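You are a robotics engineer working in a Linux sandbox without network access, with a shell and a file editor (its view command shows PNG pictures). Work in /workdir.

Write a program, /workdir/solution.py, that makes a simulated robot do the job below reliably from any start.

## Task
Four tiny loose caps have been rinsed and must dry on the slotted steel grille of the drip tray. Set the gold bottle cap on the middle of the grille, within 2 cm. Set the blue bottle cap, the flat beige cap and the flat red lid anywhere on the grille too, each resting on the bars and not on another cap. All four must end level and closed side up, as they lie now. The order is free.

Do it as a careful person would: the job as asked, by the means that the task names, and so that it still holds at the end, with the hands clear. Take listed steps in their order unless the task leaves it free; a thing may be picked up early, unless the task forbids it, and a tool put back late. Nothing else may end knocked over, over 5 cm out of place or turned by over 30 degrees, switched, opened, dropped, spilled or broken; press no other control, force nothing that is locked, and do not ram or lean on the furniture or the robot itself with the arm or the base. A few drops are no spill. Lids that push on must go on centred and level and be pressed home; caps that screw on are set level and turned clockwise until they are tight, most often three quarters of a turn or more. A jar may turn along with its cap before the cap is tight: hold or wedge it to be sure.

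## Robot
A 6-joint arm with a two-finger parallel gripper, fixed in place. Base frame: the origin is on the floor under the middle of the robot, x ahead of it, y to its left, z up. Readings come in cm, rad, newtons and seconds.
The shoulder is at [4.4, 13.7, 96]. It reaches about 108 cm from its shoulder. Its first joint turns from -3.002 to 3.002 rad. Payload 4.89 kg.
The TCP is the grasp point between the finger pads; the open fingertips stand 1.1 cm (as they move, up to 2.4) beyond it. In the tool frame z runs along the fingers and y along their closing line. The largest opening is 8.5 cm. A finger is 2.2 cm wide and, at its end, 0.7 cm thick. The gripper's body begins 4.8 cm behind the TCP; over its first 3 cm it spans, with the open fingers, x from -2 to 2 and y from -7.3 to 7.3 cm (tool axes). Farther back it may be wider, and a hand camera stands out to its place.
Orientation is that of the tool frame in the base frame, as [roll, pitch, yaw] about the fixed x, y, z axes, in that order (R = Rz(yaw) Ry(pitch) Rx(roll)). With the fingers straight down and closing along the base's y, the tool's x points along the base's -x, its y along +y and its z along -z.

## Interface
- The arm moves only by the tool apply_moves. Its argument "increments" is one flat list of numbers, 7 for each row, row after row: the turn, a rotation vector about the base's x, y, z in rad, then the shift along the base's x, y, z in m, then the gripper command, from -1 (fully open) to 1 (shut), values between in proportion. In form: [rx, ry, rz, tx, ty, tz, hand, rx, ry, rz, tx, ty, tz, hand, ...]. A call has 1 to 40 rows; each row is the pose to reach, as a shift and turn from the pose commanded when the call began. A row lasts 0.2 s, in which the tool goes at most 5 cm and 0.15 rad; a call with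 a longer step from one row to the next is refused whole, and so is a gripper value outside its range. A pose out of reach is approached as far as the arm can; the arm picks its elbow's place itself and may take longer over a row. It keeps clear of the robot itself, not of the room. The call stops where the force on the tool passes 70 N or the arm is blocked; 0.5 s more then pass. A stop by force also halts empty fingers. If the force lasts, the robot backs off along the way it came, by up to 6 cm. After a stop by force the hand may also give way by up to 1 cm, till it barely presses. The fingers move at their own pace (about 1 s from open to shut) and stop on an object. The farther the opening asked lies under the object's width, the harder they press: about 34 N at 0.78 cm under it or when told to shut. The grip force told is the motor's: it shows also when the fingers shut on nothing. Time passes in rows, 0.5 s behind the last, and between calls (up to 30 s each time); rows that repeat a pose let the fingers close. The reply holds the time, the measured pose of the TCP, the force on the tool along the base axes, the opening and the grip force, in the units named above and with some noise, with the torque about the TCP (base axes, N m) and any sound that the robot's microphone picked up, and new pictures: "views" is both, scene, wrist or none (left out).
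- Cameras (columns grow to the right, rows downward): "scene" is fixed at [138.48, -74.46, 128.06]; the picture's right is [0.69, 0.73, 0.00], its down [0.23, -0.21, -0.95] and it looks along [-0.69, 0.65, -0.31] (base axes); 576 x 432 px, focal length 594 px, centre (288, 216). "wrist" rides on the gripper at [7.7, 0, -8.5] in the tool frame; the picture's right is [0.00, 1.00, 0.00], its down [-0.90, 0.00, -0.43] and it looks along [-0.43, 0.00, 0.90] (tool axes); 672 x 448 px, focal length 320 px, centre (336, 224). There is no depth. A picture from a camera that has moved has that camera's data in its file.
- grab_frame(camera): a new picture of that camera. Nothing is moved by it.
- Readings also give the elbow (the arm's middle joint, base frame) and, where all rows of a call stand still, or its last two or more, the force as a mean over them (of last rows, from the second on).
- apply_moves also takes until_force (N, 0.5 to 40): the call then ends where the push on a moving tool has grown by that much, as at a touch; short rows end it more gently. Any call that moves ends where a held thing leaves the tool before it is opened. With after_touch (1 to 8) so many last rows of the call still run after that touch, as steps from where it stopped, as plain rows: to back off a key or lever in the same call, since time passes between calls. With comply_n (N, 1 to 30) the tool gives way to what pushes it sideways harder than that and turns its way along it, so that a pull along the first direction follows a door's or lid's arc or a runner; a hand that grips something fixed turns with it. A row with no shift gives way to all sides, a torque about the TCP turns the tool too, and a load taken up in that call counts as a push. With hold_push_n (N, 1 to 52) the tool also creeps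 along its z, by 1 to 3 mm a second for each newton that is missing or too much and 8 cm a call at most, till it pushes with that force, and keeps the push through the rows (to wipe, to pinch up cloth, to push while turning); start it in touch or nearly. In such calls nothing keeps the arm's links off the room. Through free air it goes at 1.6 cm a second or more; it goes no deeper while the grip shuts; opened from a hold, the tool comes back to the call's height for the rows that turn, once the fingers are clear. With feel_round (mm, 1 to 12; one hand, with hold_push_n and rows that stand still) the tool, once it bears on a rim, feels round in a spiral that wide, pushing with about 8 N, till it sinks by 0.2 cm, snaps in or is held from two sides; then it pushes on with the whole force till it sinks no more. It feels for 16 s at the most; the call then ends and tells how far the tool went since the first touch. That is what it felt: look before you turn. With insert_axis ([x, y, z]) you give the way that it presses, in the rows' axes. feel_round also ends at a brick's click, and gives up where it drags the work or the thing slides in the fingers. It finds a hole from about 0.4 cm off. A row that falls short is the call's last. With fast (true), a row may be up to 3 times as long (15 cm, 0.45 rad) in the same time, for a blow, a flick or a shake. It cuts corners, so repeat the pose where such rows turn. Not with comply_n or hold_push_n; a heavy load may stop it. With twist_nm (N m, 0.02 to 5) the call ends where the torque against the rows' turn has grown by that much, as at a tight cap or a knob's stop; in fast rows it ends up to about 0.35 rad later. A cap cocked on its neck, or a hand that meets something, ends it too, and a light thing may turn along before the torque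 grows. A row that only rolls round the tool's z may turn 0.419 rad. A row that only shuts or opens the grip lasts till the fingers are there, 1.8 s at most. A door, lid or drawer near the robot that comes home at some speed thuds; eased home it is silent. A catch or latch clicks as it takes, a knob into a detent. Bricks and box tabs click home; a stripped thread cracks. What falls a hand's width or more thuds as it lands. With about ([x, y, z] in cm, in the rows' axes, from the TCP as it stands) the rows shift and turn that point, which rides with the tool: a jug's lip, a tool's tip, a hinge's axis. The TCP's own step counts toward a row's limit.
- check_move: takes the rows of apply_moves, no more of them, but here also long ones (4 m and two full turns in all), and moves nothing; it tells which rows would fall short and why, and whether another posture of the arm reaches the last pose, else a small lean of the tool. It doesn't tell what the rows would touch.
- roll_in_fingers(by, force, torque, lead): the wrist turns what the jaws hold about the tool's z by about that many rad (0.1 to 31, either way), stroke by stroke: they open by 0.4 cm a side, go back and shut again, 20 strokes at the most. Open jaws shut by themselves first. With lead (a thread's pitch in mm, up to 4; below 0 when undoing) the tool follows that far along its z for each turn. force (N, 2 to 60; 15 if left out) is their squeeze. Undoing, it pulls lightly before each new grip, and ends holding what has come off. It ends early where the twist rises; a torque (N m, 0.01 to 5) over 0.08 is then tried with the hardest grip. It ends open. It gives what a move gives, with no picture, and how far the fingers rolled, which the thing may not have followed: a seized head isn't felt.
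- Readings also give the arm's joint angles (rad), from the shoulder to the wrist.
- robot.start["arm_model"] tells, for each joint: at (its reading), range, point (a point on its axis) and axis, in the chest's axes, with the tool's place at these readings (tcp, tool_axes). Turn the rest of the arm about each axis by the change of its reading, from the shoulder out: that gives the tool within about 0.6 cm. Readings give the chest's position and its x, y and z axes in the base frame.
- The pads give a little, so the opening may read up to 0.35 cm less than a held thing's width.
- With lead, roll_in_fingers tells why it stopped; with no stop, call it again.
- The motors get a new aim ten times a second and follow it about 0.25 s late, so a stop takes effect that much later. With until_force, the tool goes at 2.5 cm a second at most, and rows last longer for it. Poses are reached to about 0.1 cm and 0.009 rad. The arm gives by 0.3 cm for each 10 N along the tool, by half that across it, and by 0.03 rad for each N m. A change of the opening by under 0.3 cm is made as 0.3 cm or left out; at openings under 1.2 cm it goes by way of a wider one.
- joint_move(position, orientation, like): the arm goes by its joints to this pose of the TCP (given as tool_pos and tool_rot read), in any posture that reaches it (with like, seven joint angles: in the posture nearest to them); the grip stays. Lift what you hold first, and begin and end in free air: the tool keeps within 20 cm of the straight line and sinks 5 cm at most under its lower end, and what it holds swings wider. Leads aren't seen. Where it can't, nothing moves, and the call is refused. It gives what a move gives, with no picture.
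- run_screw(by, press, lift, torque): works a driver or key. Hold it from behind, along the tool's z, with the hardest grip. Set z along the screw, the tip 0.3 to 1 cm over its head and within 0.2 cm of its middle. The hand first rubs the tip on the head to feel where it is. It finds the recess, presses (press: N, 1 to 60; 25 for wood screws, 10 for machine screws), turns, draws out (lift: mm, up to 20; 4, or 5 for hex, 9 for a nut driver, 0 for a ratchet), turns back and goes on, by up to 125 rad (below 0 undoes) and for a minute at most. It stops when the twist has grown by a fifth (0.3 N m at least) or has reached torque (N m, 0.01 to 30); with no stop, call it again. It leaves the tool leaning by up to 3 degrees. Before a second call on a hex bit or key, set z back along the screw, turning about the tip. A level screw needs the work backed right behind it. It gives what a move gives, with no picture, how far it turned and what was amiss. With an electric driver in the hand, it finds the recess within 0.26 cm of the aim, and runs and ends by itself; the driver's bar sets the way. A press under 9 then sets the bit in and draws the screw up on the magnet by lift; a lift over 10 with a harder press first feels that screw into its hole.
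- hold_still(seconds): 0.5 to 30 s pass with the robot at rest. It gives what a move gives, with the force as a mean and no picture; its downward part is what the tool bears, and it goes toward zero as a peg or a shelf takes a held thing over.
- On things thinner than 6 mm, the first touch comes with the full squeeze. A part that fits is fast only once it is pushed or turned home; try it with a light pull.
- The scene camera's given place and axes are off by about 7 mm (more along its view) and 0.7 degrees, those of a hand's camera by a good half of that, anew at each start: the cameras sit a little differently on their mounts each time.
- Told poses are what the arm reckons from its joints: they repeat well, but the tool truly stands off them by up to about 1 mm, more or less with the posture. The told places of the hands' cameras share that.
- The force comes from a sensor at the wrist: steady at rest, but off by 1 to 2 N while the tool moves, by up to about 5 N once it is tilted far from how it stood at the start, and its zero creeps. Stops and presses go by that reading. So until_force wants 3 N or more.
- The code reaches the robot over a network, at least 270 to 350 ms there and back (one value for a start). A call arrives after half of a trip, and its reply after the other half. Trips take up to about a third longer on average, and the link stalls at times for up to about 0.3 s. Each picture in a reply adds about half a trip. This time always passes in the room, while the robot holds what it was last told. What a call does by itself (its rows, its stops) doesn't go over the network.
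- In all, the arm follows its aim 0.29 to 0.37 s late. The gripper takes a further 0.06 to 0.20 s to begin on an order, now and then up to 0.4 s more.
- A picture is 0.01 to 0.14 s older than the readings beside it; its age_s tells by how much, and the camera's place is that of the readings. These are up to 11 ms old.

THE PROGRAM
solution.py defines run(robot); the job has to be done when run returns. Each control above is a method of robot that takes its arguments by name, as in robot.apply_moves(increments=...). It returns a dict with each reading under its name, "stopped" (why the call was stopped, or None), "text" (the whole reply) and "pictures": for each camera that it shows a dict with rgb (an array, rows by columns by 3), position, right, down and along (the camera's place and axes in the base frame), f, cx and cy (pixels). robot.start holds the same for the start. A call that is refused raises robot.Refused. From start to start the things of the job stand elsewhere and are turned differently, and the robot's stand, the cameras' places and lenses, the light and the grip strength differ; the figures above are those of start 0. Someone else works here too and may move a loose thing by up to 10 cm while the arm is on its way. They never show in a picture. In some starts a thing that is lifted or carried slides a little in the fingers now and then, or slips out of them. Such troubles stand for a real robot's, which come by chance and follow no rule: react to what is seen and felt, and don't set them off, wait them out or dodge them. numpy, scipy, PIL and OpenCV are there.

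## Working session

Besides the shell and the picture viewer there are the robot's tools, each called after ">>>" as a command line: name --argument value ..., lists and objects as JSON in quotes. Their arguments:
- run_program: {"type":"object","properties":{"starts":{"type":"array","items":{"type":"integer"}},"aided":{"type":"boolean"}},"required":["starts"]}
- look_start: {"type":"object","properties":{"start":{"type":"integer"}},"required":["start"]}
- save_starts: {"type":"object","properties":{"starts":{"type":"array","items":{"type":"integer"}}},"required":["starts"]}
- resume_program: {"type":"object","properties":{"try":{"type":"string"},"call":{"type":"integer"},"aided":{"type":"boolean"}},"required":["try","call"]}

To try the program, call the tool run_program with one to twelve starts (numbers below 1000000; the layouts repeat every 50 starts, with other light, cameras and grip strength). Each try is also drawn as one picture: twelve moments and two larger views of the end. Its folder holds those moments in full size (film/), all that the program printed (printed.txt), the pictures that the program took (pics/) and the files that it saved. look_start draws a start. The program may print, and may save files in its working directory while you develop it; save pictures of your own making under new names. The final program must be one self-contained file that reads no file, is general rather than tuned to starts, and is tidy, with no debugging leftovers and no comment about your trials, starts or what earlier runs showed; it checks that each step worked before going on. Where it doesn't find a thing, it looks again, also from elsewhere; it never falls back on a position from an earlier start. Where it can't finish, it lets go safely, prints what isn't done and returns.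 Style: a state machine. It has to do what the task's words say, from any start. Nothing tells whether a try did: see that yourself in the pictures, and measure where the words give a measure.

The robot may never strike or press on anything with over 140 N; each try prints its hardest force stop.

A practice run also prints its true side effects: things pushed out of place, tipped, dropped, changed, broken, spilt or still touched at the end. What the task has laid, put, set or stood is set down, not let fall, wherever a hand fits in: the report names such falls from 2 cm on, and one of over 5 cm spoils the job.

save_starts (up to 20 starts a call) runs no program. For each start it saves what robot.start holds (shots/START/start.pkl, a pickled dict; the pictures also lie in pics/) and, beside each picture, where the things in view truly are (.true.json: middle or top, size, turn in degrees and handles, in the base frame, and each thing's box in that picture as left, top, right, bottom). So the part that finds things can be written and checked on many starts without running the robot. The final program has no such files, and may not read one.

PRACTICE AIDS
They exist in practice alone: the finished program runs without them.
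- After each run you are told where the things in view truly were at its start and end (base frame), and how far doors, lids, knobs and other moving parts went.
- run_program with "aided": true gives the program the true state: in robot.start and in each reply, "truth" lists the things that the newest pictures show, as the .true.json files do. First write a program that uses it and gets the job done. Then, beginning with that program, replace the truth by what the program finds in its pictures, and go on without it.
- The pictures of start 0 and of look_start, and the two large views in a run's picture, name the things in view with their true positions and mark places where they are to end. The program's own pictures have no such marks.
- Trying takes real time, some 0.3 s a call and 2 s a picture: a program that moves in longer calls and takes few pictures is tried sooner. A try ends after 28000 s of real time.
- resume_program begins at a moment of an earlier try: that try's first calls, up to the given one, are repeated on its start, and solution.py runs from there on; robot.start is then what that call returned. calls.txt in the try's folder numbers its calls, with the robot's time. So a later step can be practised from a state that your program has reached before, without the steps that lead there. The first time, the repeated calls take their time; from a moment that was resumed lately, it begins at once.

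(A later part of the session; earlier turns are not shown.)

```bash
cd /workdir && ls && cat build.sh && wc -l parts/* && cat parts/1_head.py parts/2_see.py
```

```text
aided.py
base.py
build.sh
cal.pkl
cal.py
cal3.py
crops.py
data.py
dev.py
ed.py
flip_test.py
flipaided.py
flipview.py
kin.py
mont.py
parts
pics
prep.py
rec.pkl
recal.py
runs
rv.py
shots
sm.py
sol.py
solution.py
start0
stats.py
summ.py
t1.py
t2.py
t3.py
t4.py
t5.py
t6.py
v
cat parts/[0-9]_*.py > sol.py
cat sol.py dev.py $1 > solution.py
  101 parts/1_head.py
  321 parts/2_see.py
  288 parts/3_move.py
  256 parts/4_task.py
  966 total
"""Set four bottle caps, closed side up, on the grille of the drip tray.

Lengths are in cm and angles in rad, in the robot's base frame. The hand's attitude is
given by its heading (the way its camera side faces) and its tilt (how far the fingers
lean forward from straight down).
"""
import itertools
from dataclasses import dataclass, replace

import cv2
import numpy as np
from scipy import ndimage
from scipy.optimize import least_squares, minimize
from scipy.spatial.transform import Rotation

deg = np.radians
UP = np.array([0.0, 0.0, 1.0])

CAP_SIZES = {"gold": (1.65, 2.2), "blue": (1.62, 2.0), "red": (2.22, 1.4), "beige": (1.87, 1.3)}
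TRAY_HALF = np.array([15.5, 8.3])
TRAY_HEIGHT = 3.7
FULL_OPENING = 8.5


def ramp(value, low, high):
    return np.clip((value - low) / (high - low), 0.0, 1.0)


def direction(angle):
    return np.stack([np.cos(angle), np.sin(angle), np.zeros_like(angle)], axis=-1)


def distance(a, b):
    return np.linalg.norm(np.asarray(a)[..., :2] - np.asarray(b)[..., :2], axis=-1)


def at_height(points, z):
    points = np.asarray(points, float)
    return np.concatenate([points[..., :2], np.full_like(points[..., :1], z)], axis=-1)


# ---------------------------------------------------------------------- things

@dataclass
class Cap:
    name: str
    foot: np.ndarray            # the point of the surface under its middle
    axis: float = None          # heading of its axis if it lies on its side
    score: float = 0.0          # how well its outline matches the pictures

    @property
    def radius(self):
        return CAP_SIZES[self.name][0]

    @property
    def height(self):
        """How tall it is as it lies."""
        return CAP_SIZES[self.name][1] if self.axis is None else 2 * self.radius

    @property
    def middle(self):
        return self.foot + UP * self.height / 2

    def hull(self):
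        """Points on its two rims."""
        radius, length = CAP_SIZES[self.name]
        ring = radius * direction(np.linspace(0, 2 * np.pi, 32, endpoint=False))
        points = np.vstack([ring + UP * length / 2, ring - UP * length / 2])
        if self.axis is not None:
            points = Rotation.from_euler("yz", [np.pi / 2, self.axis]).apply(points)
        return self.middle + points


@dataclass
class Tray:
    foot: np.ndarray
    yaw: float
    score: float = 0.0

    @property
    def top(self):
        return self.foot[2] + TRAY_HEIGHT

    @property
    def axes(self):
        return direction(self.yaw + np.array([0.0, np.pi / 2]))

    def point(self, along_across):
        """The point of the grille at these offsets from its middle."""
        return at_height(self.foot + np.asarray(along_across) @ self.axes, self.top)

    def inset(self, points):
        """How far inside the rim the points lie; below zero outside it."""
        local = (np.asarray(points)[..., :2] - self.foot[:2]) @ self.axes[:, :2].T
        return (TRAY_HALF - np.abs(local)).min(axis=-1)

    def hull(self):
        corners = self.point(TRAY_HALF * [[1, 1], [1, -1], [-1, -1], [-1, 1]])
        return np.vstack([corners, corners - UP * TRAY_HEIGHT])


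# ---------------------------------------------------------------------- seeing

class View:
    """A wrist picture and the pose of the camera that took it."""

    def __init__(self, reply):
        picture = reply["pictures"]["wrist"]
        self.rgb = np.ascontiguousarray(picture["rgb"], np.uint8)
        self.grey = cv2.cvtColor(self.rgb, cv2.COLOR_RGB2GRAY)
        self.focal = picture["f"]
        self.centre = np.array([picture["cx"], picture["cy"]]) - 0.25
        self.told_place = np.array(picture["position"], float)
        self.told_axes = np.array([picture["right"], picture["down"], picture["along"]]).T
        self.place, self.axes = self.told_place, self.told_axes
        self.opening = reply["gripper_width"]
        self.maps = {}

    def remount(self, mount):
        """Correct the told pose by a shift and a turn in the camera's own axes."""
        self.place = self.told_place + self.told_axes @ mount[:3]
        self.axes = self.told_axes @ Rotation.from_rotvec(mount[3:6]).as_matrix()

    def project(self, points):
        local = (points - self.place) @ self.axes
        return self.centre + self.focal * local[..., :2] / np.maximum(local[..., 2:], 1e-3)

    def rays(self, pixels):
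        return np.c_[(pixels - self.centre) / self.focal, np.ones(len(pixels))] @ self.axes.T

    def cast(self, points, z):
        """Where the sight lines through the points meet the level z."""
        rays = points - self.place
        return self.place + rays * (z - self.place[2]) / np.minimum(rays[..., 2:], -1e-3)

    def sample(self, image, points):
        """The image's values at a 2-D array of points, and which of them are in sight."""
        pixels = np.clip(self.project(points), -1e4, 1e4).astype(np.float32)
        across, below = np.moveaxis((pixels - self.centre) / self.focal, -1, 0)
        rows, columns = self.grey.shape
        inside = ((pixels >= 0) & (pixels <= [columns - 1, rows - 1])).all(axis=-1)
        beside = np.abs(across) - self.opening / 26
        by_finger = (beside > 0) & (below > 0.09 + 0.008 * self.opening + 0.6 * np.maximum(beside - 0.1, 0))
        values = cv2.remap(image, pixels, None, cv2.INTER_LINEAR)
        return values, inside & ~by_finger & (below < 0.62)

    def chroma(self):
        logs = np.log(cv2.GaussianBlur(self.rgb.astype(np.float32), (0, 0), 0.7) + 10)
        return logs[..., :2] - logs[..., 1:]

    def classify(self, cast, brightness):
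        """Rate each pixel, from 0 to 1, for each thing's colour, relative to the worktop's."""
        redder, yellower = np.moveaxis(self.chroma() - cast.astype(np.float32), -1, 0)
        value = self.rgb.max(axis=-1).astype(np.float32)
        self.maps = {
            "yellow": ramp(yellower - 0.6 * redder, 0.07, 0.14) * ramp(redder, -0.25, -0.15)
            * ramp(value / float(brightness), 0.15, 0.3),
            "red": ramp(redder - np.maximum(yellower, 0), 0.08, 0.2),
            "blue": ramp(-yellower + np.minimum(redder - yellower + 0.1, 0), 0.12, 0.22),
        }
        for rating in self.maps.values():       # blur tints the dark pixels beside a bright colour
            rating *= ramp(value / (cv2.dilate(value * rating, np.ones((5, 5))) + 1), 0.25, 0.5)
        glare = ramp(self.rgb.min(axis=-1).astype(np.float32) / value.max(), 0.8, 0.9)
        self.maps["yellow"] = np.maximum(self.maps["yellow"], 0.5 * glare)
        self.maps["tray"] = ramp(self.grey.astype(np.float32) / float(brightness), 0.6, 0.35)


COLOURS = {"gold": "yellow", "beige": "yellow", "red": "red", "blue": "blue"}
TALL = 25.0
GRID_STEP = 0.25
GRID = np.stack(np.meshgrid(np.arange(30, 130, GRID_STEP), np.arange(-66, 60, GRID_STEP),
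                            indexing="ij"), axis=-1)


def calibrate(views):
    """Find the camera's mounting error and the worktop's height from the stone's speckles."""
    sift = cv2.SIFT_create(1500)
    features = [sift.detectAndCompute(view.grey, None) for view in views]
    pairs = []
    for (a, (keys_a, marks_a)), (b, (keys_b, marks_b)) in itertools.combinations(zip(views, features), 2):
        if min(len(keys_a), len(keys_b)) < 8:
            continue
        matches = [best for best, second in cv2.BFMatcher().knnMatch(marks_a, marks_b, k=2)
                   if best.distance < 0.7 * second.distance]
        if len(matches) < 8:
            continue
        pixels_a = np.array([keys_a[match.queryIdx].pt for match in matches])
        pixels_b = np.array([keys_b[match.trainIdx].pt for match in matches])
        start_a, start_b = a.cast(a.place + a.rays(pixels_a), 0), b.cast(b.place + b.rays(pixels_b), 0)
        gap = (start_a - start_b)[:, :2]
        closing = ((a.place - start_a) / a.place[2] - (b.place - start_b) / b.place[2])[:, :2]
        z = -(gap * closing).sum(axis=1) / np.maximum((closing ** 2).sum(axis=1), 1e-9)
        sound = ((np.linalg.norm(gap + closing * z[:, None], axis=1) < 2.5)
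                 & (z < a.place[2] - 15) & (z > a.place[2] - 70) & (distance(pixels_a, pixels_b) > 5))
        pairs.append((a, b, pixels_a[sound], pixels_b[sound], z[sound]))
    if sum(len(pair[-1]) for pair in pairs) < 100:
        return None
    level = np.median(np.concatenate([pair[-1] for pair in pairs]))
    pairs = [(a, b, in_a[abs(z - level) < 5], in_b[abs(z - level) < 5]) for a, b, in_a, in_b, z in pairs]

    def errors(guess):
        for view in views:
            view.remount(guess)
        misses = [(b.project(a.cast(a.place + a.rays(in_a), guess[6])) - in_b).ravel()
                  for a, b, in_a, in_b in pairs]
        return np.concatenate(misses + [guess[:3] / 0.5, guess[3:6] / 0.01])

    guess = np.r_[np.zeros(6), level]
    for tolerance in (3.0, 0.5):
        guess = least_squares(errors, guess, loss="cauchy", f_scale=tolerance,
                              x_scale=[1, 1, 1, 0.02, 0.02, 0.02, 1]).x
    return guess[:6], guess[6]


def bare_worktop(views, level):
    """For each view, the grid cells where its speckles agree with another view's."""
    def smooth(image):
        return cv2.blur(image, (7, 7))

    textures = []
    for view in views:
        image, seen = view.sample(view.grey.astype(np.float32), at_height(GRID, level))
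        texture = cv2.GaussianBlur(image, (0, 0), 0.7) - cv2.GaussianBlur(image, (0, 0), 2.5)
        weak, strong = np.moveaxis(np.sort(cv2.cornerEigenValsAndVecs(texture, 9, 3)[..., :2]), -1, 0)
        textures.append((texture, np.sqrt(smooth(texture ** 2) + 4.0), seen & (weak > 0.12 * strong)))
    bare = np.zeros((len(views),) + GRID.shape[:2], bool)
    for i, j in itertools.combinations(range(len(views)), 2):
        (a, size_a, seen_a), (b, size_b, seen_b) = textures[i], textures[j]
        agree = (smooth(a * b) > 0.7 * size_a * size_b) & seen_a & seen_b
        bare[[i, j]] |= ndimage.binary_opening(agree, iterations=4)
    return bare


def worktop_colour(views, bare, level):
    """The worktop's colour cast and brightness, against which all colours are judged."""
    points = at_height(GRID, level)
    cast = np.concatenate([view.sample(view.chroma(), points)[0][cells] for view, cells in zip(views, bare)])
    light = np.concatenate([view.sample(view.grey, points)[0][cells] for view, cells in zip(views, bare)])
    return np.median(cast, axis=0), np.median(light)


def outline_score(views, colour, hull, band):
    """How much more of the colour lies just inside a convex thing's outline than just outside."""
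    level = hull[:, 2].max()
    offsets = band * np.array([0.15, 0.4, 0.7, 1.0])
    total, count = 0.0, 0
    for view in views:
        corners = cv2.convexHull(view.cast(hull, level)[:, :2].astype(np.float32))[:, 0].astype(float)
        edges = np.roll(corners, -1, axis=0) - corners
        lengths = np.linalg.norm(edges, axis=1) + 1e-9
        ends = np.cumsum(lengths)
        stations = (np.arange(96) + 0.5) / 96 * ends[-1]
        edge = np.searchsorted(ends, stations)
        along = edges[edge] / lengths[edge, None]
        border = corners[edge] + along * (stations - ends[edge] + lengths[edge])[:, None]
        outward = along[:, ::-1] * [1, -1]
        points = border[:, None] + outward[:, None] * np.r_[-offsets, offsets][:, None]
        values, seen = view.sample(view.maps[colour], at_height(points, level))
        values = values[seen.all(axis=1)]
        total += (values[:, :4] - values[:, 4:]).sum() / 4
        count += len(values)
    return total / max(count, 48)


def maximise(score, start, steps):
    simplex = np.vstack([start, start + np.diag(steps)])
    result = minimize(lambda guess: -score(guess), start, method="Nelder-Mead",
                      options={"initial_simplex": simplex, "xatol": 0.01, "fatol": 1e-3, "maxfev": 120})
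    return result.x, -result.fun


def top_view(views, colour, level):
    """The colour's mean rating over all views, laid out on the grid at this level."""
    samples = [view.sample(view.maps[colour], at_height(GRID, level)) for view in views]
    count = sum(seen.astype(np.float32) for _, seen in samples)
    return sum(values * seen for values, seen in samples) / np.maximum(count, 1), count


def fit_tray(views, tray):
    def moved(guess):
        return Tray(np.r_[guess[:2], tray.foot[2]], guess[2] / 10)

    guess = np.r_[tray.foot[:2], tray.yaw * 10]
    for band in (3.0, 1.0):
        guess, score = maximise(lambda g: outline_score(views, "tray", moved(g).hull(), band),
                                guess, [band / 3] * 3)
    return replace(moved(guess), score=score)


def find_tray(views, bare, level):
    """The tray: a dark rectangle of its size with bare worktop round it."""
    dark, _ = top_view(views, "tray", level + TRAY_HEIGHT)
    evidence = cv2.resize(np.float32(dark + 0.5 - bare.any(axis=0)), None, fx=0.25, fy=0.25,
                          interpolation=cv2.INTER_AREA)
    offsets = np.stack(np.meshgrid(np.arange(-22, 23), np.arange(-22, 23), indexing="ij"), axis=-1)
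    guesses = []
    for yaw in deg(np.arange(0, 180, 5)):
        inset = Tray(np.zeros(3), yaw).inset(offsets)
        inside, around = inset > 0, (inset < -1) & (inset > -4)
        match = cv2.filter2D(evidence, -1, inside / inside.sum() - 0.5 * around / around.sum())
        cell = np.unravel_index(match.argmax(), match.shape)
        guesses.append((match.max(), Tray(at_height(GRID[4 * cell[0] + 2, 4 * cell[1] + 2], level), yaw)))
    tray = fit_tray(views, max(guesses, key=lambda guess: guess[0])[1])
    return tray if tray.score > 0.3 else None


def fit_cap(views, cap):
    def moved(guess):
        return replace(cap, foot=np.r_[guess[:2], cap.foot[2]], axis=None if cap.axis is None else guess[2])

    guess = cap.foot[:2] if cap.axis is None else np.r_[cap.foot[:2], cap.axis]
    for band in (1.2, 0.45):
        guess, score = maximise(lambda g: outline_score(views, COLOURS[cap.name], moved(g).hull(), band),
                                guess, [band / 3] * len(guess))
    return replace(moved(guess), score=score)


def fit_posture(views, name, foot):
    """The cap at about this place, lying flat or on its side as its outline shows."""
    flat = fit_cap(views, Cap(name, foot))
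    trials = [Cap(name, flat.foot, axis) for axis in deg(np.arange(0, 180, 30))]
    rolled = fit_cap(views, max(trials, key=lambda cap: outline_score(views, COLOURS[name], cap.hull(), 1.0)))
    return rolled if rolled.score > flat.score + 0.02 else flat


def colour_spots(views, colour, tray, clutter):
    """The likeliest places, on the worktop or the grille, of a low thing of this colour."""
    on_tray = tray.inset(GRID) > 0
    low = on_tray | (look_up(clutter, GRID, TALL) < 11)
    match = np.zeros(GRID.shape[:2])
    for floor, cells in ((tray.foot[2], ~on_tray), (tray.top, on_tray)):
        rating, count = top_view(views, colour, floor + 1.5)
        core, around = (cv2.GaussianBlur(rating, (0, 0), size / GRID_STEP) for size in (0.8, 3.0))
        match += (core - around) * (cells & low & (count >= 2))
    peaks = np.argwhere((match == ndimage.maximum_filter(match, 11)) & (match > 0.2))
    peaks = sorted(map(tuple, peaks), key=lambda cell: -match[cell])[:6]
    return [at_height(GRID[cell], tray.top if on_tray[cell] else tray.foot[2]) for cell in peaks]


def find_caps(views, tray, clutter):
    """The caps that the views show, by name. Gold and beige are told apart by their shapes."""
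    spots = {colour: colour_spots(views, colour, tray, clutter) for colour in set(COLOURS.values())}
    fits = [fit_posture(views, name, foot) for name in CAP_SIZES for foot in spots[COLOURS[name]]]
    caps = {}
    for cap in sorted(fits, key=lambda cap: -cap.score):
        low = tray.inset(cap.foot) > 0 or look_up(clutter, cap.foot, TALL) < cap.height + 6.5
        alone = all(distance(cap.foot, other.foot) > 1.2 for other in caps.values())
        if cap.name not in caps and cap.score > 0.42 and low and alone:
            caps[cap.name] = cap
    return caps


def roughness(view, cap):
    """How uneven a flat-lying cap's upper face looks: a closed top is smooth, a hollow is not."""
    x, y = np.meshgrid(*[np.linspace(-0.8, 0.8, 25)] * 2)
    points = cap.foot + np.stack([x * cap.radius, y * cap.radius, np.full_like(x, cap.height)], axis=-1)
    values, seen = view.sample(cv2.GaussianBlur(view.rgb.astype(np.float32), (0, 0), 1.2), points)
    face = np.hypot(x, y) <= 0.8
    if not seen[face].all():
        return None
    x, y, shades = x[face], y[face], np.log(values[face] + 10)
    basis = np.stack([x ** i * y ** j for i in range(4) for j in range(4 - i)], axis=-1)
    return np.std(shades - basis @ np.linalg.lstsq(basis, shades, rcond=None)[0])


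def look_up(table, points, outside):
    """The table's values at the points; it covers the grid's area in cells of any size."""
    size = GRID_STEP * len(GRID) / len(table)
    cells = np.floor((points[..., :2] - GRID[0, 0] + GRID_STEP / 2) / size).astype(int)
    inside = ((cells >= 0) & (cells < table.shape)).all(axis=-1)
    cells = np.clip(cells, 0, np.array(table.shape) - 1)
    return np.where(inside, table[cells[..., 0], cells[..., 1]], outside)


def carve(views, bare, level):
    """For each cm of the worktop, the lowest height at which a sight line passes to bare stone."""
    cells = (GRID[1::4, 1::4] + GRID[2::4, 2::4]) / 2
    heights = np.full(cells.shape[:2], TALL)
    for rise in np.arange(TALL - 1, -1, -1):
        for view, clear in zip(views, bare):
            heights[look_up(clear, view.cast(at_height(cells, level + rise), level), False)] = rise
    return heights


class Scene:
    """The tray, the caps and the height of everything else, as one survey shows them."""

    def __init__(self, views, bare, tray):
        self.tray, self.level = tray, tray.foot[2]
        self.caps = find_caps(views, tray, carve(views, bare, self.level))
        cells = GRID[2::4, 2::4]
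        room = ndimage.distance_transform_edt(bare.any(axis=0))[2::4, 2::4] * GRID_STEP
        self.open_places = at_height(cells[::3, ::3][room[::3, ::3] > 5], self.level)

        clear = bare.astype(np.uint8)
        for view, mask in zip(views, clear):
            for cap in self.caps.values():
                if view.sample(view.grey, cap.middle[None, None])[1].all():
                    shadow = (view.cast(cap.hull(), self.level)[:, 1::-1] - GRID[0, 0, ::-1]) / GRID_STEP
                    outline = cv2.convexHull(np.round(shadow).astype(np.int32))
                    cv2.fillConvexPoly(mask, outline, 1)
                    cv2.polylines(mask, [outline], True, 1, round(3 / GRID_STEP))
        heights = carve(views, clear.astype(bool), self.level)
        worktop = np.zeros(heights.shape, np.uint8)
        cv2.fillConvexPoly(worktop, cv2.convexHull(np.argwhere(room > 1)[:, ::-1].astype(np.int32)), 1)
        heights[(worktop == 0) & (cells[..., 0] < 65)] = 0
        inset = tray.inset(cells)
        heights[(inset > -1.5) | ((inset > -5) & (heights <= TRAY_HEIGHT + 1))] = 0
        heights = ndimage.grey_opening(heights, size=2)
        self.clutter = ndimage.grey_dilation(1.25 * heights, size=3)

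    def surface(self, points, margin, without):
        """The height of whatever stands within the margin of each point, but for one cap."""
        z = self.level + look_up(self.clutter, points, 0.0)
        z = np.where(self.tray.inset(points) > -margin, np.maximum(z, self.tray.top), z)
        for cap in self.caps.values():
            if cap.name != without:
                near = distance(points, cap.foot) < cap.radius + margin
                z = np.where(near, np.maximum(z, cap.foot[2] + cap.height), z)
        return z
```

```bash
cd /workdir && cat parts/3_move.py
```

```text
# ---------------------------------------------------------------------- the arm
# A pose is [x, y, z, heading, tilt] of the tool centre point.

FIRST_AXIS = np.array([6.0, 0.0, 0.0])      # from the chest
SIDE_OFFSET, WRIST_LINK, TOOL_LENGTH, LONGEST_SPAN = 13.4, 10.0, 24.2, 80.6
FINGER_HALF_WIDTH = 1.1


class Trouble(Exception):
    """A step did not work; the program lets go, backs off and looks again."""


def attitude(pose):
    """The tool's axes, as columns, for one pose or an array of them."""
    ahead, tilt = direction(pose[..., 3]), pose[..., 4, None]
    return np.stack([np.cos(tilt) * ahead + np.sin(tilt) * UP, np.cross(ahead, UP),
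                     np.sin(tilt) * ahead - np.cos(tilt) * UP], axis=-1)


def to_room(pose, points):
    """Points of the tool frame in the base frame."""
    return pose[..., None, :3] + points @ np.swapaxes(attitude(pose), -1, -2)


def shifted(pose, shift):
    return pose + np.r_[shift, 0.0, 0.0]


def withdrawn(pose, rise):
    """The pose drawn up by this much, and a little back along the hand's lean."""
    return shifted(pose, rise * (UP - 0.5 * np.sin(pose[4]) * direction(pose[3])))


def fingertip(opening):
    """How far the fingertips stand beyond the tool centre point."""
    return np.interp(opening, [0, 3.44, 4.7, 5.92, 7.2, 8.5], [2.39, 2.32, 2.16, 1.92, 1.57, 1.09])


def hand_points(*openings):
    """Points on the fingers at these openings and on the hand and camera, in the tool frame."""
    sections = ((0, 1.1, 0.8), (1.5, 1.1, 1.1), (2.6, 1.1, 1.9), (3.7, 1.3, 2.7), (5, 2, 3.3), (8, 2, 3.3))
    points = [(x * half, side * (opening / 2 + y * thick), fingertip(opening) - back)
              for opening in openings for back, half, thick in sections
              for x in (-1, 0, 1) for y in (0, 1) for side in (-1, 1)]
    ring = direction(deg(np.arange(0, 360, 45)))
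    points += [p for z, radius in ((-7, 4), (-11, 4.5), (-16, 4.5), (-21, 5), (-26, 6.5))
               for p in radius * ring + z * UP]
    points += itertools.product((5.5, 10), (-2.3, 2.3), (-10.8, -6.2))
    points += itertools.product((-6.3,), (-2.5, 2.5), (-14, -10))
    return np.array(points, float)


class Arm:
    def __init__(self, robot):
        self.robot, self.reply = robot, robot.start
        self.base = np.array(robot.start["chest position"]) + FIRST_AXIS
        self.opening = FULL_OPENING

    @property
    def axes(self):
        return Rotation.from_euler("xyz", self.reply["tool_rot"]).as_matrix()

    @property
    def pose(self):
        """The measured pose, with the heading unwound as the last joint has it."""
        axes, joints = self.axes, self.reply["joint angles"]
        rough = np.pi + joints[0] - joints[-1]
        heading = rough + (np.arctan2(axes[0, 1], -axes[1, 1]) - rough + np.pi) % (2 * np.pi) - np.pi
        return np.r_[self.reply["tool_pos"], heading, np.arctan2(axes[2, 0], -axes[2, 2])]

    def bearing(self, point):
        """The heading that points from the robot at this point."""
        return np.arctan2(point[1] - self.base[1], point[0] - self.base[0])

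    def reaches(self, poses):
        poses = np.atleast_2d(poses)
        along = attitude(poses)[..., 2]
        wrist = poses[:, :3] - TOOL_LENGTH * along - self.base
        swing = np.arctan2(wrist[:, 1], wrist[:, 0]) - np.arcsin(
            SIDE_OFFSET / np.maximum(distance(wrist, [0, 0]), SIDE_OFFSET))
        side = direction(swing + np.pi / 2)
        link = np.cross(along, side)
        link /= np.linalg.norm(link, axis=-1, keepdims=True)
        return (np.linalg.norm(wrist - WRIST_LINK * link - SIDE_OFFSET * side, axis=-1) < LONGEST_SPAN).all()

    def follow(self, waypoints, step=4.0, rest=0, **options):
        """Go through the poses, `step` cm a row at most; tells whether the move was stopped."""
        poses = [self.pose]
        for goal in np.atleast_2d(waypoints):
            change = goal - poses[-1]
            count = max(np.linalg.norm(change[:3]) / step, np.linalg.norm(change[3:]) / 0.13, 1)
            poses += list(np.linspace(poses[-1], goal, int(np.ceil(count)) + 1)[1:])
        poses = np.array(poses[1:] + poses[-1:] * rest)
        for part in np.array_split(poses, (len(poses) + 39) // 40):
            turns = Rotation.from_matrix(attitude(part) @ self.axes.T).as_rotvec()
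            grip = np.full(len(part), 1 - 2 * self.opening / FULL_OPENING)
            rows = np.c_[turns, (part[:, :3] - self.pose[:3]) / 100, grip]
            self.reply = self.robot.apply_moves(increments=rows.ravel().tolist(), **options)
            if self.reply["stopped"] or np.linalg.norm(self.pose[:3] - part[-1, :3]) > 1.0:
                return True
        return False

    def go(self, waypoints, **options):
        if self.follow(waypoints, **options):
            raise Trouble(f"a move ended early ({self.reply['stopped'] or 'it fell short'})")

    def grip(self, opening, **options):
        self.opening = min(opening, FULL_OPENING)
        row = [0.0] * 6 + [1 - 2 * self.opening / FULL_OPENING]
        self.reply = self.robot.apply_moves(increments=row * 4, **options)


# ---------------------------------------------------------------------- planning

FINGER_GAP = 0.4                            # between the lowest fingertip corner and the surface
OPEN_BY, SQUEEZE_BY, RELEASE_BY = 2.0, 0.6, 1.2
TILTS = deg([20, 25, 30, 35, 40, 45, 50, 10, 0])
TURN_FROM, TURN_TO = deg(-35), deg(55)      # the tilts between which a cap gets a quarter turn
SWINGS = deg(np.arange(8, 340, 10))         # headings, from the bearing, that the last joint allows


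@dataclass
class Transfer:
    """One pick and set-down."""
    cap: Cap
    pick: np.ndarray
    place: np.ndarray
    upright: bool               # whether the cap is known to end closed side up

    @property
    def held(self):
        """The cap's rims in the tool frame."""
        return (self.cap.hull() - self.pick[:3]) @ attitude(self.pick)


def corner(cap, tilt):
    """The lowest fingertip corner in the tool frame, with the fingers on the cap."""
    return np.array([-FINGER_HALF_WIDTH if tilt >= 0 else FINGER_HALF_WIDTH, 0.0, fingertip(2 * cap.radius)])


def grasp_pose(cap, heading, tilt, lead=None):
    """The pose whose lowest finger corner is just off the surface, `lead` short of the cap's middle."""
    if lead is None:
        lead = np.interp(tilt, deg([0, 20, 45]), [FINGER_HALF_WIDTH, 0.4, 0.0])
    pose = np.r_[cap.foot + FINGER_GAP * UP - lead * direction(heading), heading, tilt]
    return shifted(pose, -attitude(pose) @ corner(cap, tilt))


class Planner:
    def __init__(self, arm, scene):
        self.arm, self.scene = arm, scene

    def shortfall(self, poses, points, margin, without):
        """How far each pose would have to rise for these tool points to clear everything."""
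        points = to_room(np.asarray(poses), points)
        return (self.scene.surface(points, margin, without) - points[..., 2]).max(axis=-1)

    def fits(self, pose, cap, opened_by):
        """Whether the hand can stand here round the cap, and come and go."""
        poses = [withdrawn(pose, rise) for rise in (0, 2, 5, 9)] + [shifted(pose, 2.5 * UP)]
        points = hand_points(2 * cap.radius, 2 * cap.radius + opened_by)
        return self.arm.reaches(poses) and self.shortfall(poses, points, 0.45, cap.name).max() < 0.01

    def route(self, start, end, points, gap, without=None):
        """Waypoints from above one pose to above another, as low and as straight as is safe."""
        side = np.cross(end[:3] - start[:3], UP) / max(distance(start, end), 1.0)
        routes = []
        for share, aside in [(0.5, 0)] + list(itertools.product((0.3, 0.5, 0.7, 0.85), (-4, 4, -8, 8, -14, 14))):
            via = shifted(start + share * (end - start), aside * side)
            poses = np.vstack([np.linspace(a, b, 2 + int(max(distance(a, b) / 1.8, np.abs(b - a)[3:].max() / 0.1)))
                               for a, b in ((start, via), (via, end))])
            poses = np.delete(poses, np.flatnonzero(~np.diff(poses, axis=0).any(axis=1)), axis=0)
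            needed = poses[:, 2] + self.shortfall(poses, points, 1.0, without) + gap
            apart = np.abs(np.subtract.outer(*[np.arange(len(poses))] * 2))
            raised = np.maximum(poses[:, 2], (needed - 1.8 * np.maximum(apart - 0.6, 0)).max(axis=1))
            cost = len(poses) + 0.5 * (raised - poses[:, 2]).sum() + 0.3 * abs(aside)
            poses[:, 2] = raised
            if self.arm.reaches(poses):
                routes.append((cost, poses))
        return min(routes, key=lambda route: route[0])[1] if routes else None

    def carry_route(self, start, end, held, name):
        """The cap is kept low all the way, so that it can't fall far."""
        low = min(start[2], end[2])
        points = np.vstack([hand_points(np.ptp(held[:, 1])), held[::2]])
        return self.route(*(np.r_[pose[:2], low, pose[3:]] for pose in (start, end)), points, 1.5, name)

    def headings(self, cap):
        """The headings from which the cap can be taken, the handiest first."""
        bearing = self.arm.bearing(cap.foot)
        if cap.axis is None:
            return bearing + SWINGS
        swings = np.sort((cap.axis + np.array([0, np.pi]) - bearing) % (2 * np.pi))
        return bearing + swings[swings < SWINGS[-1]]

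    def first_grasp(self, cap, headings, tilt, opened_by):
        poses = (grasp_pose(cap, heading, tilt) for heading in headings)
        return next((pose for pose in poses if self.fits(pose, cap, opened_by)), None)

    def transfer(self, cap, goal, upright):
        """A way to carry the cap, as it lies, to where `goal` lies."""
        for count in (3, len(SWINGS)):
            for tilt in TILTS:
                ends = self.headings(goal)[:count] if goal.axis is None else [goal.axis]
                place = self.first_grasp(goal, ends, tilt, RELEASE_BY)
                pick = None if place is None else self.first_grasp(cap, self.headings(cap)[:count], tilt, OPEN_BY)
                if pick is not None:
                    transfer = Transfer(cap, pick, place, upright)
                    if self.carry_route(pick, place, transfer.held, cap.name) is not None:
                        return transfer
        return None

    def quarter_turn(self, cap):
        """A way to tip the cap by a quarter turn where it lies."""
        if cap.foot[2] > self.scene.level + 1:
            return None
        across = self.arm.bearing(cap.foot) + np.pi / 2
        radius, length = CAP_SIZES[cap.name]
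        height_after = 2 * radius if cap.axis is None else length
        lead = height_after / 2 - FINGER_GAP - 2 * FINGER_HALF_WIDTH * np.sin(TURN_TO)
        for heading in sorted(self.headings(cap), key=lambda heading: abs(heading - across)):
            if abs(heading - across) > deg(35):
                break
            pick = grasp_pose(cap, heading, TURN_FROM, lead)
            place = np.r_[cap.foot + UP * height_after / 2, heading, TURN_TO]
            place = shifted(place, -attitude(place) @ attitude(pick).T @ (cap.middle - pick[:3]))
            if self.fits(pick, cap, OPEN_BY) and self.fits(place, cap, RELEASE_BY):
                return Transfer(cap, pick, place, False)
        return None

    def to_open_place(self, cap, upright):
        """A way to move the cap to the nearest bare place with room to work on it."""
        places = self.scene.open_places
        for foot in places[np.argsort(distance(places, cap.foot))]:
            axis = None if cap.axis is None else self.arm.bearing(foot) + np.pi / 2
            goal = replace(cap, foot=foot, axis=axis)
            steep = grasp_pose(goal, self.headings(goal)[0], TILTS.max())
            if distance(foot, cap.foot) > 2 and self.quarter_turn(goal) and self.fits(steep, goal, OPEN_BY):
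                transfer = self.transfer(cap, goal, upright)
                if transfer:
                    return transfer
        return None

    def viewpoints(self, cap):
        """Two clear poses, if there are any, that show the cap's upper face at a slant."""
        bearing, points, found = self.arm.bearing(cap.foot), hand_points(FULL_OPENING), {}
        for rise, (back, aside), tilt in itertools.product((8, 12, 16), ((9, -6), (9, 6), (13, 0)), TILTS[1:-2]):
            place = cap.foot - back * direction(bearing) + aside * direction(bearing + np.pi / 2) + rise * UP
            pose = np.r_[place, bearing + SWINGS[0], tilt]
            if aside not in found and self.arm.reaches([pose, withdrawn(pose, 6)]) \
                    and self.shortfall([pose], points, 1.0, None)[0] < -1.5:
                found[aside] = pose
        return list(found.values())[:2]

    def grille_places(self, cap, count):
        """Well-spaced places for `count` more caps round the middle, the farthest first."""
        tray = self.scene.tray
        taken = [tray.point([0, 0])] + [other.foot for other in self.scene.caps.values() if other is not cap]
        places = []
        for offset in itertools.product(np.linspace(-11, 11, 13), (-4, 0, 4)):
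            goal = replace(cap, foot=tray.point(offset))
            room = distance(taken, goal.foot).min()
            tilts = (tilt for tilt in TILTS[:-2]
                     if self.first_grasp(goal, self.headings(goal)[:3], tilt, RELEASE_BY) is not None)
            tilt = next(tilts, None) if room > 5.2 else None
            if tilt is not None:
                places.append((goal.foot, room, tilt + 3 * max(tilt - deg(35), 0) + 0.1 * (offset[1] != 0)))

        def merit(choice):
            gaps = [distance(a[0], b[0]) for a, b in itertools.combinations(choice, 2)]
            return min(gaps + [room for _, room, _ in choice] + [7.0]) - sum(cost for *_, cost in choice)

        best = max(itertools.combinations(places, min(count, len(places))), key=merit)
        farthest_first = sorted(best, key=lambda place: -distance(place[0], self.arm.base))
        return [foot for foot, *_ in farthest_first + places]

    def to_grille(self, cap, count):
        """A way to put the cap on the grille, or first to where it can be taken more steeply."""
        feet = [self.scene.tray.point([0, 0])] if cap.name == "gold" else self.grille_places(cap, count)
        for foot in feet[:6]:
            transfer = self.transfer(cap, replace(cap, foot=foot), True)
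            if transfer:
                return transfer
        if self.first_grasp(cap, self.headings(cap), TILTS.max(), OPEN_BY) is None:
            return self.to_open_place(cap, True)
        return None
```

```bash
cd /workdir && cat parts/4_task.py; cat dev.py; cat sm.py; cat ed.py
```

```text
# ---------------------------------------------------------------------- the job

LOOK_HEIGHT = 28.0              # above the shoulder
# Lookouts as (x, y, swing from the bearing, tilt), the angles in degrees.
TURNING_LOOKOUTS = [(62, -5, 175, 0), (70, -5, 95, 15)]
LOOKOUTS = [(84, 6, 5, 40), (84, -20, 12, 40), (64, -30, 20, 32), (48, -28, 25, 27), (48, -6, 10, 27),
            (48, 16, 3, 27), (64, 18, 3, 32), (64, -6, 8, 32)]
OUTER_LOOKOUTS = [(74, 22, 8, 25), (52, 28, 8, 20), (46, -6, 8, 15), (52, -42, 8, 20), (76, -36, 8, 25),
                  (76, -8, 60, 25)]
MIDDLE_TOLERANCE = 1.2
HOLLOW = 0.018                   # roughness from which a cap is taken to lie open side up
MAX_SURVEYS = 40
MAX_SETBACKS = 6                # in a row, with one cap


class Job:
    """The state machine: each state is a method that returns the next one."""

    def __init__(self, robot):
        self.arm = Arm(robot)
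        self.mount = self.level = self.colour = self.scene = self.planner = None
        self.upright = {}       # where each cap was last known to lie closed side up
        self.inverted = {}      # and where it was seen open side up
        self.setbacks = dict.fromkeys(CAP_SIZES, 0)
        self.surveys = 0
        self.cap = self.transfer = self.viewpoints = None
        self.reference = self.slide = self.place = None

    def run(self):
        state = self.survey
        while state:
            try:
                state = state()
            except (Trouble, self.arm.robot.Refused) as trouble:
                print(f"Trouble in {state.__name__}: {trouble}.")
                if self.cap:
                    self.setbacks[self.cap.name] += 1
                state = self.give_up if state == self.retreat or self.surveys > MAX_SURVEYS else self.retreat

    # ------------------------------------------------------------------ helpers

    def view(self):
        """The last reply's picture, ready for use."""
        view = View(self.arm.reply)
        view.remount(self.mount)
        view.classify(*self.colour)
        return view

    def lookout(self, x, y, swing, tilt):
        return np.array([x, y, self.arm.base[2] + LOOK_HEIGHT, self.arm.bearing([x, y]) + deg(swing), deg(tilt)])

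    def look_from(self, lookouts):
        views = []
        for lookout in lookouts:
            self.arm.go(self.lookout(*lookout), step=4.5, rest=3, views="wrist")
            views.append(View(self.arm.reply))
        return views

    def travel(self, pose, **options):
        """Take the empty hand to this pose, or as near above it as things allow."""
        route = self.planner.route(self.arm.pose, pose, hand_points(self.arm.opening, FULL_OPENING), 1.5)
        if route is None:
            raise Trouble("no clear way for the hand")
        self.arm.go(np.vstack([route[:1], route[1:-1:2], route[-1:]]), step=4.5, **options)

    def known(self, record, cap):
        return cap.axis is None and cap.name in record and distance(record[cap.name], cap.foot) < 1.5

    def in_place(self, cap):
        off_middle = distance(cap.foot, self.scene.tray.foot)
        if cap.name == "gold":
            placed = off_middle < MIDDLE_TOLERANCE
        else:
            placed = off_middle > 4.5 and self.scene.tray.inset(cap.foot) > cap.radius + 1.2
        return placed and self.known(self.upright, cap)

    def undone(self):
        caps = self.scene.caps if self.scene else {}
        return [name for name in CAP_SIZES if name not in caps or not self.in_place(caps[name])]

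    def held_shift(self):
        """Where the cap's outline shows it in the fingers, from where it should be, in the tool frame."""
        view, pose = self.view(), self.arm.pose
        view.opening = np.inf           # the fingers stand beside the cap and hide none of it

        def score(guess, band):
            hull = to_room(pose, self.transfer.held + [guess[0], 0, guess[1]])
            return outline_score([view], COLOURS[self.cap.name], hull, band)

        down = -attitude(pose)[2, [0, 2]]
        guess = max((down * slide for slide in np.arange(0, 2.1, 0.3)), key=lambda guess: score(guess, 0.5))
        guess, match = maximise(lambda guess: score(guess, 0.3), guess, [0.15, 0.15])
        return np.array([guess[0], 0.0, guess[1]]) if match > 0.3 else None

    def check_hold(self):
        width = self.arm.reply["gripper_width"]
        if abs(width - 2 * self.transfer.cap.radius) > 0.3 or self.arm.reply["grasp_force"] < 5:
            raise Trouble(f"the {self.transfer.cap.name} cap is not in the fingers (opening {width} cm)")

    # ------------------------------------------------------------------ states

    def survey(self):
        """Look over the worktop, and from more places if something is missing."""
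        self.arm.opening = FULL_OPENING
        self.surveys += 1
        first, views, self.scene = self.mount is None, [], None
        for lookouts in (TURNING_LOOKOUTS * first + LOOKOUTS, OUTER_LOOKOUTS):
            views += self.look_from(lookouts)
            if self.mount is None:
                self.mount, self.level = calibrate(views) or (None, None)
            if self.mount is None:
                continue
            for view in views:
                view.remount(self.mount)
            bare = bare_worktop(views, self.level)
            self.colour = worktop_colour(views, bare, self.level)
            for view in views:
                view.classify(*self.colour)
            tray = find_tray(views, bare, self.level)
            self.scene = Scene(views, bare, tray) if tray else None
            if self.scene and len(self.scene.caps) == len(CAP_SIZES):
                break
        if not self.scene:
            print("The drip tray is not to be seen.")
            return self.give_up
        if first:
            self.upright = {name: cap.foot for name, cap in self.scene.caps.items()}
        self.planner = Planner(self.arm, self.scene)
        return self.choose

    def choose(self):
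        """Decide on the next thing to do, for the first cap that is not yet in its place."""
        undone = self.undone()
        if not undone:
            return self.finish
        for name in sorted(undone, key=lambda name: self.setbacks[name] // 3):
            cap = self.cap = self.scene.caps.get(name)
            if cap is None or self.setbacks[name] >= MAX_SETBACKS or self.surveys > MAX_SURVEYS:
                continue
            if cap.axis is not None or self.known(self.inverted, cap):
                self.transfer = self.planner.quarter_turn(cap) or self.planner.to_open_place(cap, False)
            elif self.known(self.upright, cap):
                self.transfer = self.planner.to_grille(cap, len(set(undone) - {"gold"}))
            else:
                self.transfer, self.viewpoints = None, self.planner.viewpoints(cap)
                if self.viewpoints:
                    return self.examine
            if self.transfer:
                return self.approach
        return self.give_up

    def examine(self):
        """Look closely at a cap that has moved, to see which way up it lies."""
        name, views = self.cap.name, []
        for pose in self.viewpoints:
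            self.travel(pose, rest=3, views="wrist")
            views.append(self.view())
        cap = fit_posture(views, name, self.cap.foot)
        marks = [mark for mark in (roughness(view, cap) for view in views) if mark is not None]
        if cap.score < 0.4 or not marks:
            raise Trouble(f"the {name} cap is no longer where it was")
        self.scene.caps[name] = cap
        if cap.axis is None:
            (self.inverted if np.mean(marks) > HOLLOW else self.upright)[name] = cap.foot
        return self.choose

    def approach(self):
        """Come down over the cap in two stages, correcting the aim from a picture at each."""
        transfer, cap, views = self.transfer, self.transfer.cap, []
        self.arm.opening = 2 * cap.radius + OPEN_BY
        for rise in (9, 4):
            self.travel(withdrawn(transfer.pick, rise), rest=3, views="wrist")
            views.append(self.view())
            seen = fit_cap(views, transfer.cap)
            if min(outline_score([view], COLOURS[cap.name], seen.hull(), 0.45) for view in views) < 0.3 \
                    or distance(seen.foot, cap.foot) > 0.8:
                raise Trouble(f"the {cap.name} cap is no longer where it was")
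            transfer.pick = shifted(transfer.pick, seen.foot - transfer.cap.foot)
            transfer.cap = replace(cap, foot=seen.foot)
        return self.grasp

    def grasp(self):
        transfer, arm = self.transfer, self.arm
        if arm.follow([withdrawn(transfer.pick, 2), transfer.pick], step=0.5, until_force=6, views="wrist"):
            if arm.pose[2] > transfer.pick[2] + 0.5:
                raise Trouble("the fingers met something on the way down")
            arm.go(shifted(arm.pose, FINGER_GAP * UP), views="wrist")
        if outline_score([self.view()], COLOURS[transfer.cap.name], transfer.cap.hull(), 0.45) < 0.25:
            raise Trouble(f"the {transfer.cap.name} cap is not between the fingers")
        arm.grip(2 * transfer.cap.radius - SQUEEZE_BY, views="wrist")
        self.check_hold()
        self.upright.pop(transfer.cap.name, None)
        self.inverted.pop(transfer.cap.name, None)
        self.reference, self.slide = self.held_shift(), np.zeros(3)
        arm.go(shifted(arm.pose, 1.5 * UP), step=0.8, views="wrist")
        return self.carry

    def carry(self):
        """Check the hold, then go on by one leg: up to the top of a climb, or to the end."""
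        transfer, arm = self.transfer, self.arm
        self.check_hold()
        shift = self.held_shift()
        if shift is not None and self.reference is not None:
            slide = shift - self.reference
            if (attitude(arm.pose) @ (slide - self.slide))[2] < -0.6:
                print(f"The {transfer.cap.name} cap has slid by {np.linalg.norm(slide):.1f} cm in the fingers.")
                self.slide = slide
        self.place = shifted(transfer.place, -attitude(transfer.place) @ self.slide)
        if distance(arm.pose, self.place) < 0.3 and np.abs(arm.pose - self.place)[3:].max() < 0.03:
            return self.set_down
        route = self.planner.carry_route(arm.pose, self.place, transfer.held + self.slide, transfer.cap.name)
        if route is None:
            print("There is no way on; the cap is set down here.")
            self.place, transfer.upright = shifted(arm.pose, -1.5 * UP), False
            return self.set_down
        top = np.argmax(route[:, 2] > route[:, 2].max() - 0.3)
        if distance(route[top], arm.pose) > 8 and distance(route[top], self.place) > 3:
            route = route[:top + 1]
        arm.go(route, step=2.8, views="wrist")
        return self.carry

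    def set_down(self):
        """Lower the cap till it touches, and let go."""
        transfer, arm = self.transfer, self.arm
        cap, place = transfer.cap, self.place
        touched = arm.follow(shifted(place, 0.6 * UP), step=0.25, until_force=4)
        touched = touched or arm.follow(shifted(place, -0.7 * UP), step=0.08, until_force=3)
        touched = touched or arm.follow(shifted(place, -(TRAY_HEIGHT + 0.7) * UP), step=0.15, until_force=3)
        self.check_hold()
        if transfer.upright and touched and abs(arm.pose[2] - place[2]) < 0.7:
            self.upright[cap.name] = to_room(arm.pose, transfer.held + self.slide).mean(axis=0)
        self.setbacks[cap.name] = 0
        return self.retreat

    def retreat(self):
        """Open the fingers and take the hand up, clear of everything."""
        arm = self.arm
        if self.transfer and arm.opening < 2 * self.transfer.cap.radius:
            arm.grip(2 * self.transfer.cap.radius + RELEASE_BY)
        pose = arm.pose
        top = self.lookout(*LOOKOUTS[0])[2]
        if pose[2] < top - 5:
            arm.follow(withdrawn(pose, 3), step=1.0)
            arm.follow(withdrawn(pose, min(9, top - pose[2])), step=3.0)
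            arm.follow(withdrawn(pose, top - pose[2]))
        return self.survey

    def finish(self):
        print("All four caps lie closed side up on the grille, the gold one in the middle.")

    def give_up(self):
        print("Not done: " + ", ".join(f"the {name} cap" for name in self.undone()) + ".")


def run(robot):
    Job(robot).run()


# ======== development wrapper ========
import pickle as _pk, time as _tm, traceback as _tb
_f=open('trace.txt','w');_p=print
def print(*a): _p(*a,file=_f,flush=True)
class _Spy:
    def __init__(s,robot): s.r=robot;s.start=robot.start;s.Refused=robot.Refused;s.log=[('start',robot.start)];s.tag='';s.T={}
    def apply_moves(s,**k):
        r=s.r.apply_moves(**k);s.log.append((s.tag,r))
        print('     ',len(s.log)-1,s.tag,r['time'],r['tool_pos'],'F',r['contact_force'],'w',r['gripper_width'],r['grasp_force'],(r['stopped'] or '')[:70],[l[:80] for l in r['text'].split('\n')[12:] if not l.startswith(('chest','stopped'))] or '')
        for t in (lambda tr:tr['things'] if isinstance(tr,dict) else tr)(r.get('truth') or []):
            o=s.T.get(t['name'])
            if o and np.linalg.norm(np.subtract(o['centre'],t['centre']))>.3 and s.tag not in('carry','grasp'): print('   MOVED',t['name'],o['centre'],t['centre'],t['tilt'])
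            s.T[t['name']]=t
        return r
def _wrap(name):
    f=getattr(Job,name)
    def g(self):
        self.arm.robot.tag=name;t=_tm.process_time()
        n=f(self)
        if name=='survey' and self.scene: print('SURVEY',round(self.level,2),'tray',self.scene.tray.foot[:2].round(2),round(np.degrees(self.scene.tray.yaw)),round(self.scene.tray.score,2),[(c.name,c.foot.round(1).tolist(),c.axis and round(np.degrees(c.axis)),round(float(c.score),2)) for c in self.scene.caps.values()])
        if name=='choose' and n==self.approach: x=self.transfer;print('PLAN',x.cap.name,x.pick[:3].round(1),np.degrees(x.pick[3:]).round(),x.place[:3].round(1),np.degrees(x.place[3:]).round(),round(_tm.process_time()-t,1))
        return n
    g.__name__=name;setattr(Job,name,g)
for _n in 'survey choose examine approach grasp carry set_down retreat'.split(): _wrap(_n)
_hs=Job.held_shift
def _hs2(self):
    s=_hs(self);print('   shift',None if s is None else s.round(2));return s
Job.held_shift=_hs2
_ro=roughness
def roughness(v,c):
    r=_ro(v,c);print('   ROUGH',c.name,r and round(float(r),4));return r
def run(robot):
    s=_Spy(robot);j=Job(s)
    try: _main(j)
    except Exception: print(_tb.format_exc());raise
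    finally: _pk.dump(s.log,open('log.pkl','wb'));_pk.dump((j.mount,j.level,j.colour),open('cal.pkl','wb'))
def _main(j): j.run()
import sys,glob,re,pickle,numpy as np,data
for d in sorted(glob.glob(f'runs/{sys.argv[1]}_*')):
    tx=open(d+'/trace.txt').read().split('\n')
    L=pickle.load(open(d+'/log.pkl','rb'));T={};T0={}
    for tag,r in L:
        tr=r.get('truth') or []
        for t in (tr['things'] if isinstance(tr,dict) else tr): T[t['name']]=t;T0.setdefault(t['name'],t)
    s=f"{d[5:]} t={L[-1][1]['time']:.0f} plans={sum(l.startswith('PLAN') for l in tx)} tilts={[l.split(']')[1].split()[-1] for l in tx if l.startswith('PLAN')]}"
    if T:
        tr=T['drip tray'];y=np.radians(tr['yaw']);U=np.array([[np.cos(y),np.sin(y)],[-np.sin(y),np.cos(y)]])
        s+=f" traymove={np.linalg.norm(np.subtract(tr['centre'],T0['drip tray']['centre'])):.1f} "+' '.join(f"{n}{(U@np.subtract(T[m]['centre'],tr['centre'])[:2]).round(1).tolist()}/{T[m]['tilt']}" for n,m in data.NAMES.items())
    print(s.replace("'",""))
    for l in tx:
        if l and not l.startswith((' ','PLAN','SURVEY','All four')) or 'ROUGH' in l: print('     ',l[:170])
def sub(f,a,b):
    f='parts/'+{1:'1_head',2:'2_see',3:'3_move',4:'4_task'}[f]+'.py'
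    s=open(f).read();assert s.count(a)==1,(f,a,s.count(a));open(f,'w').write(s.replace(a,b))
def block(f,a,b,new):
    f='parts/'+{1:'1_head',2:'2_see',3:'3_move',4:'4_task'}[f]+'.py'
    s=open(f).read();i=s.index(a);j=s.index(b,i+1);open(f,'w').write(s[:i]+new+s[j:])
```

```bash
cd /workdir && sh build.sh && python -c "import ast;ast.parse(open('solution.py').read())"
```

```text
(no output)
```

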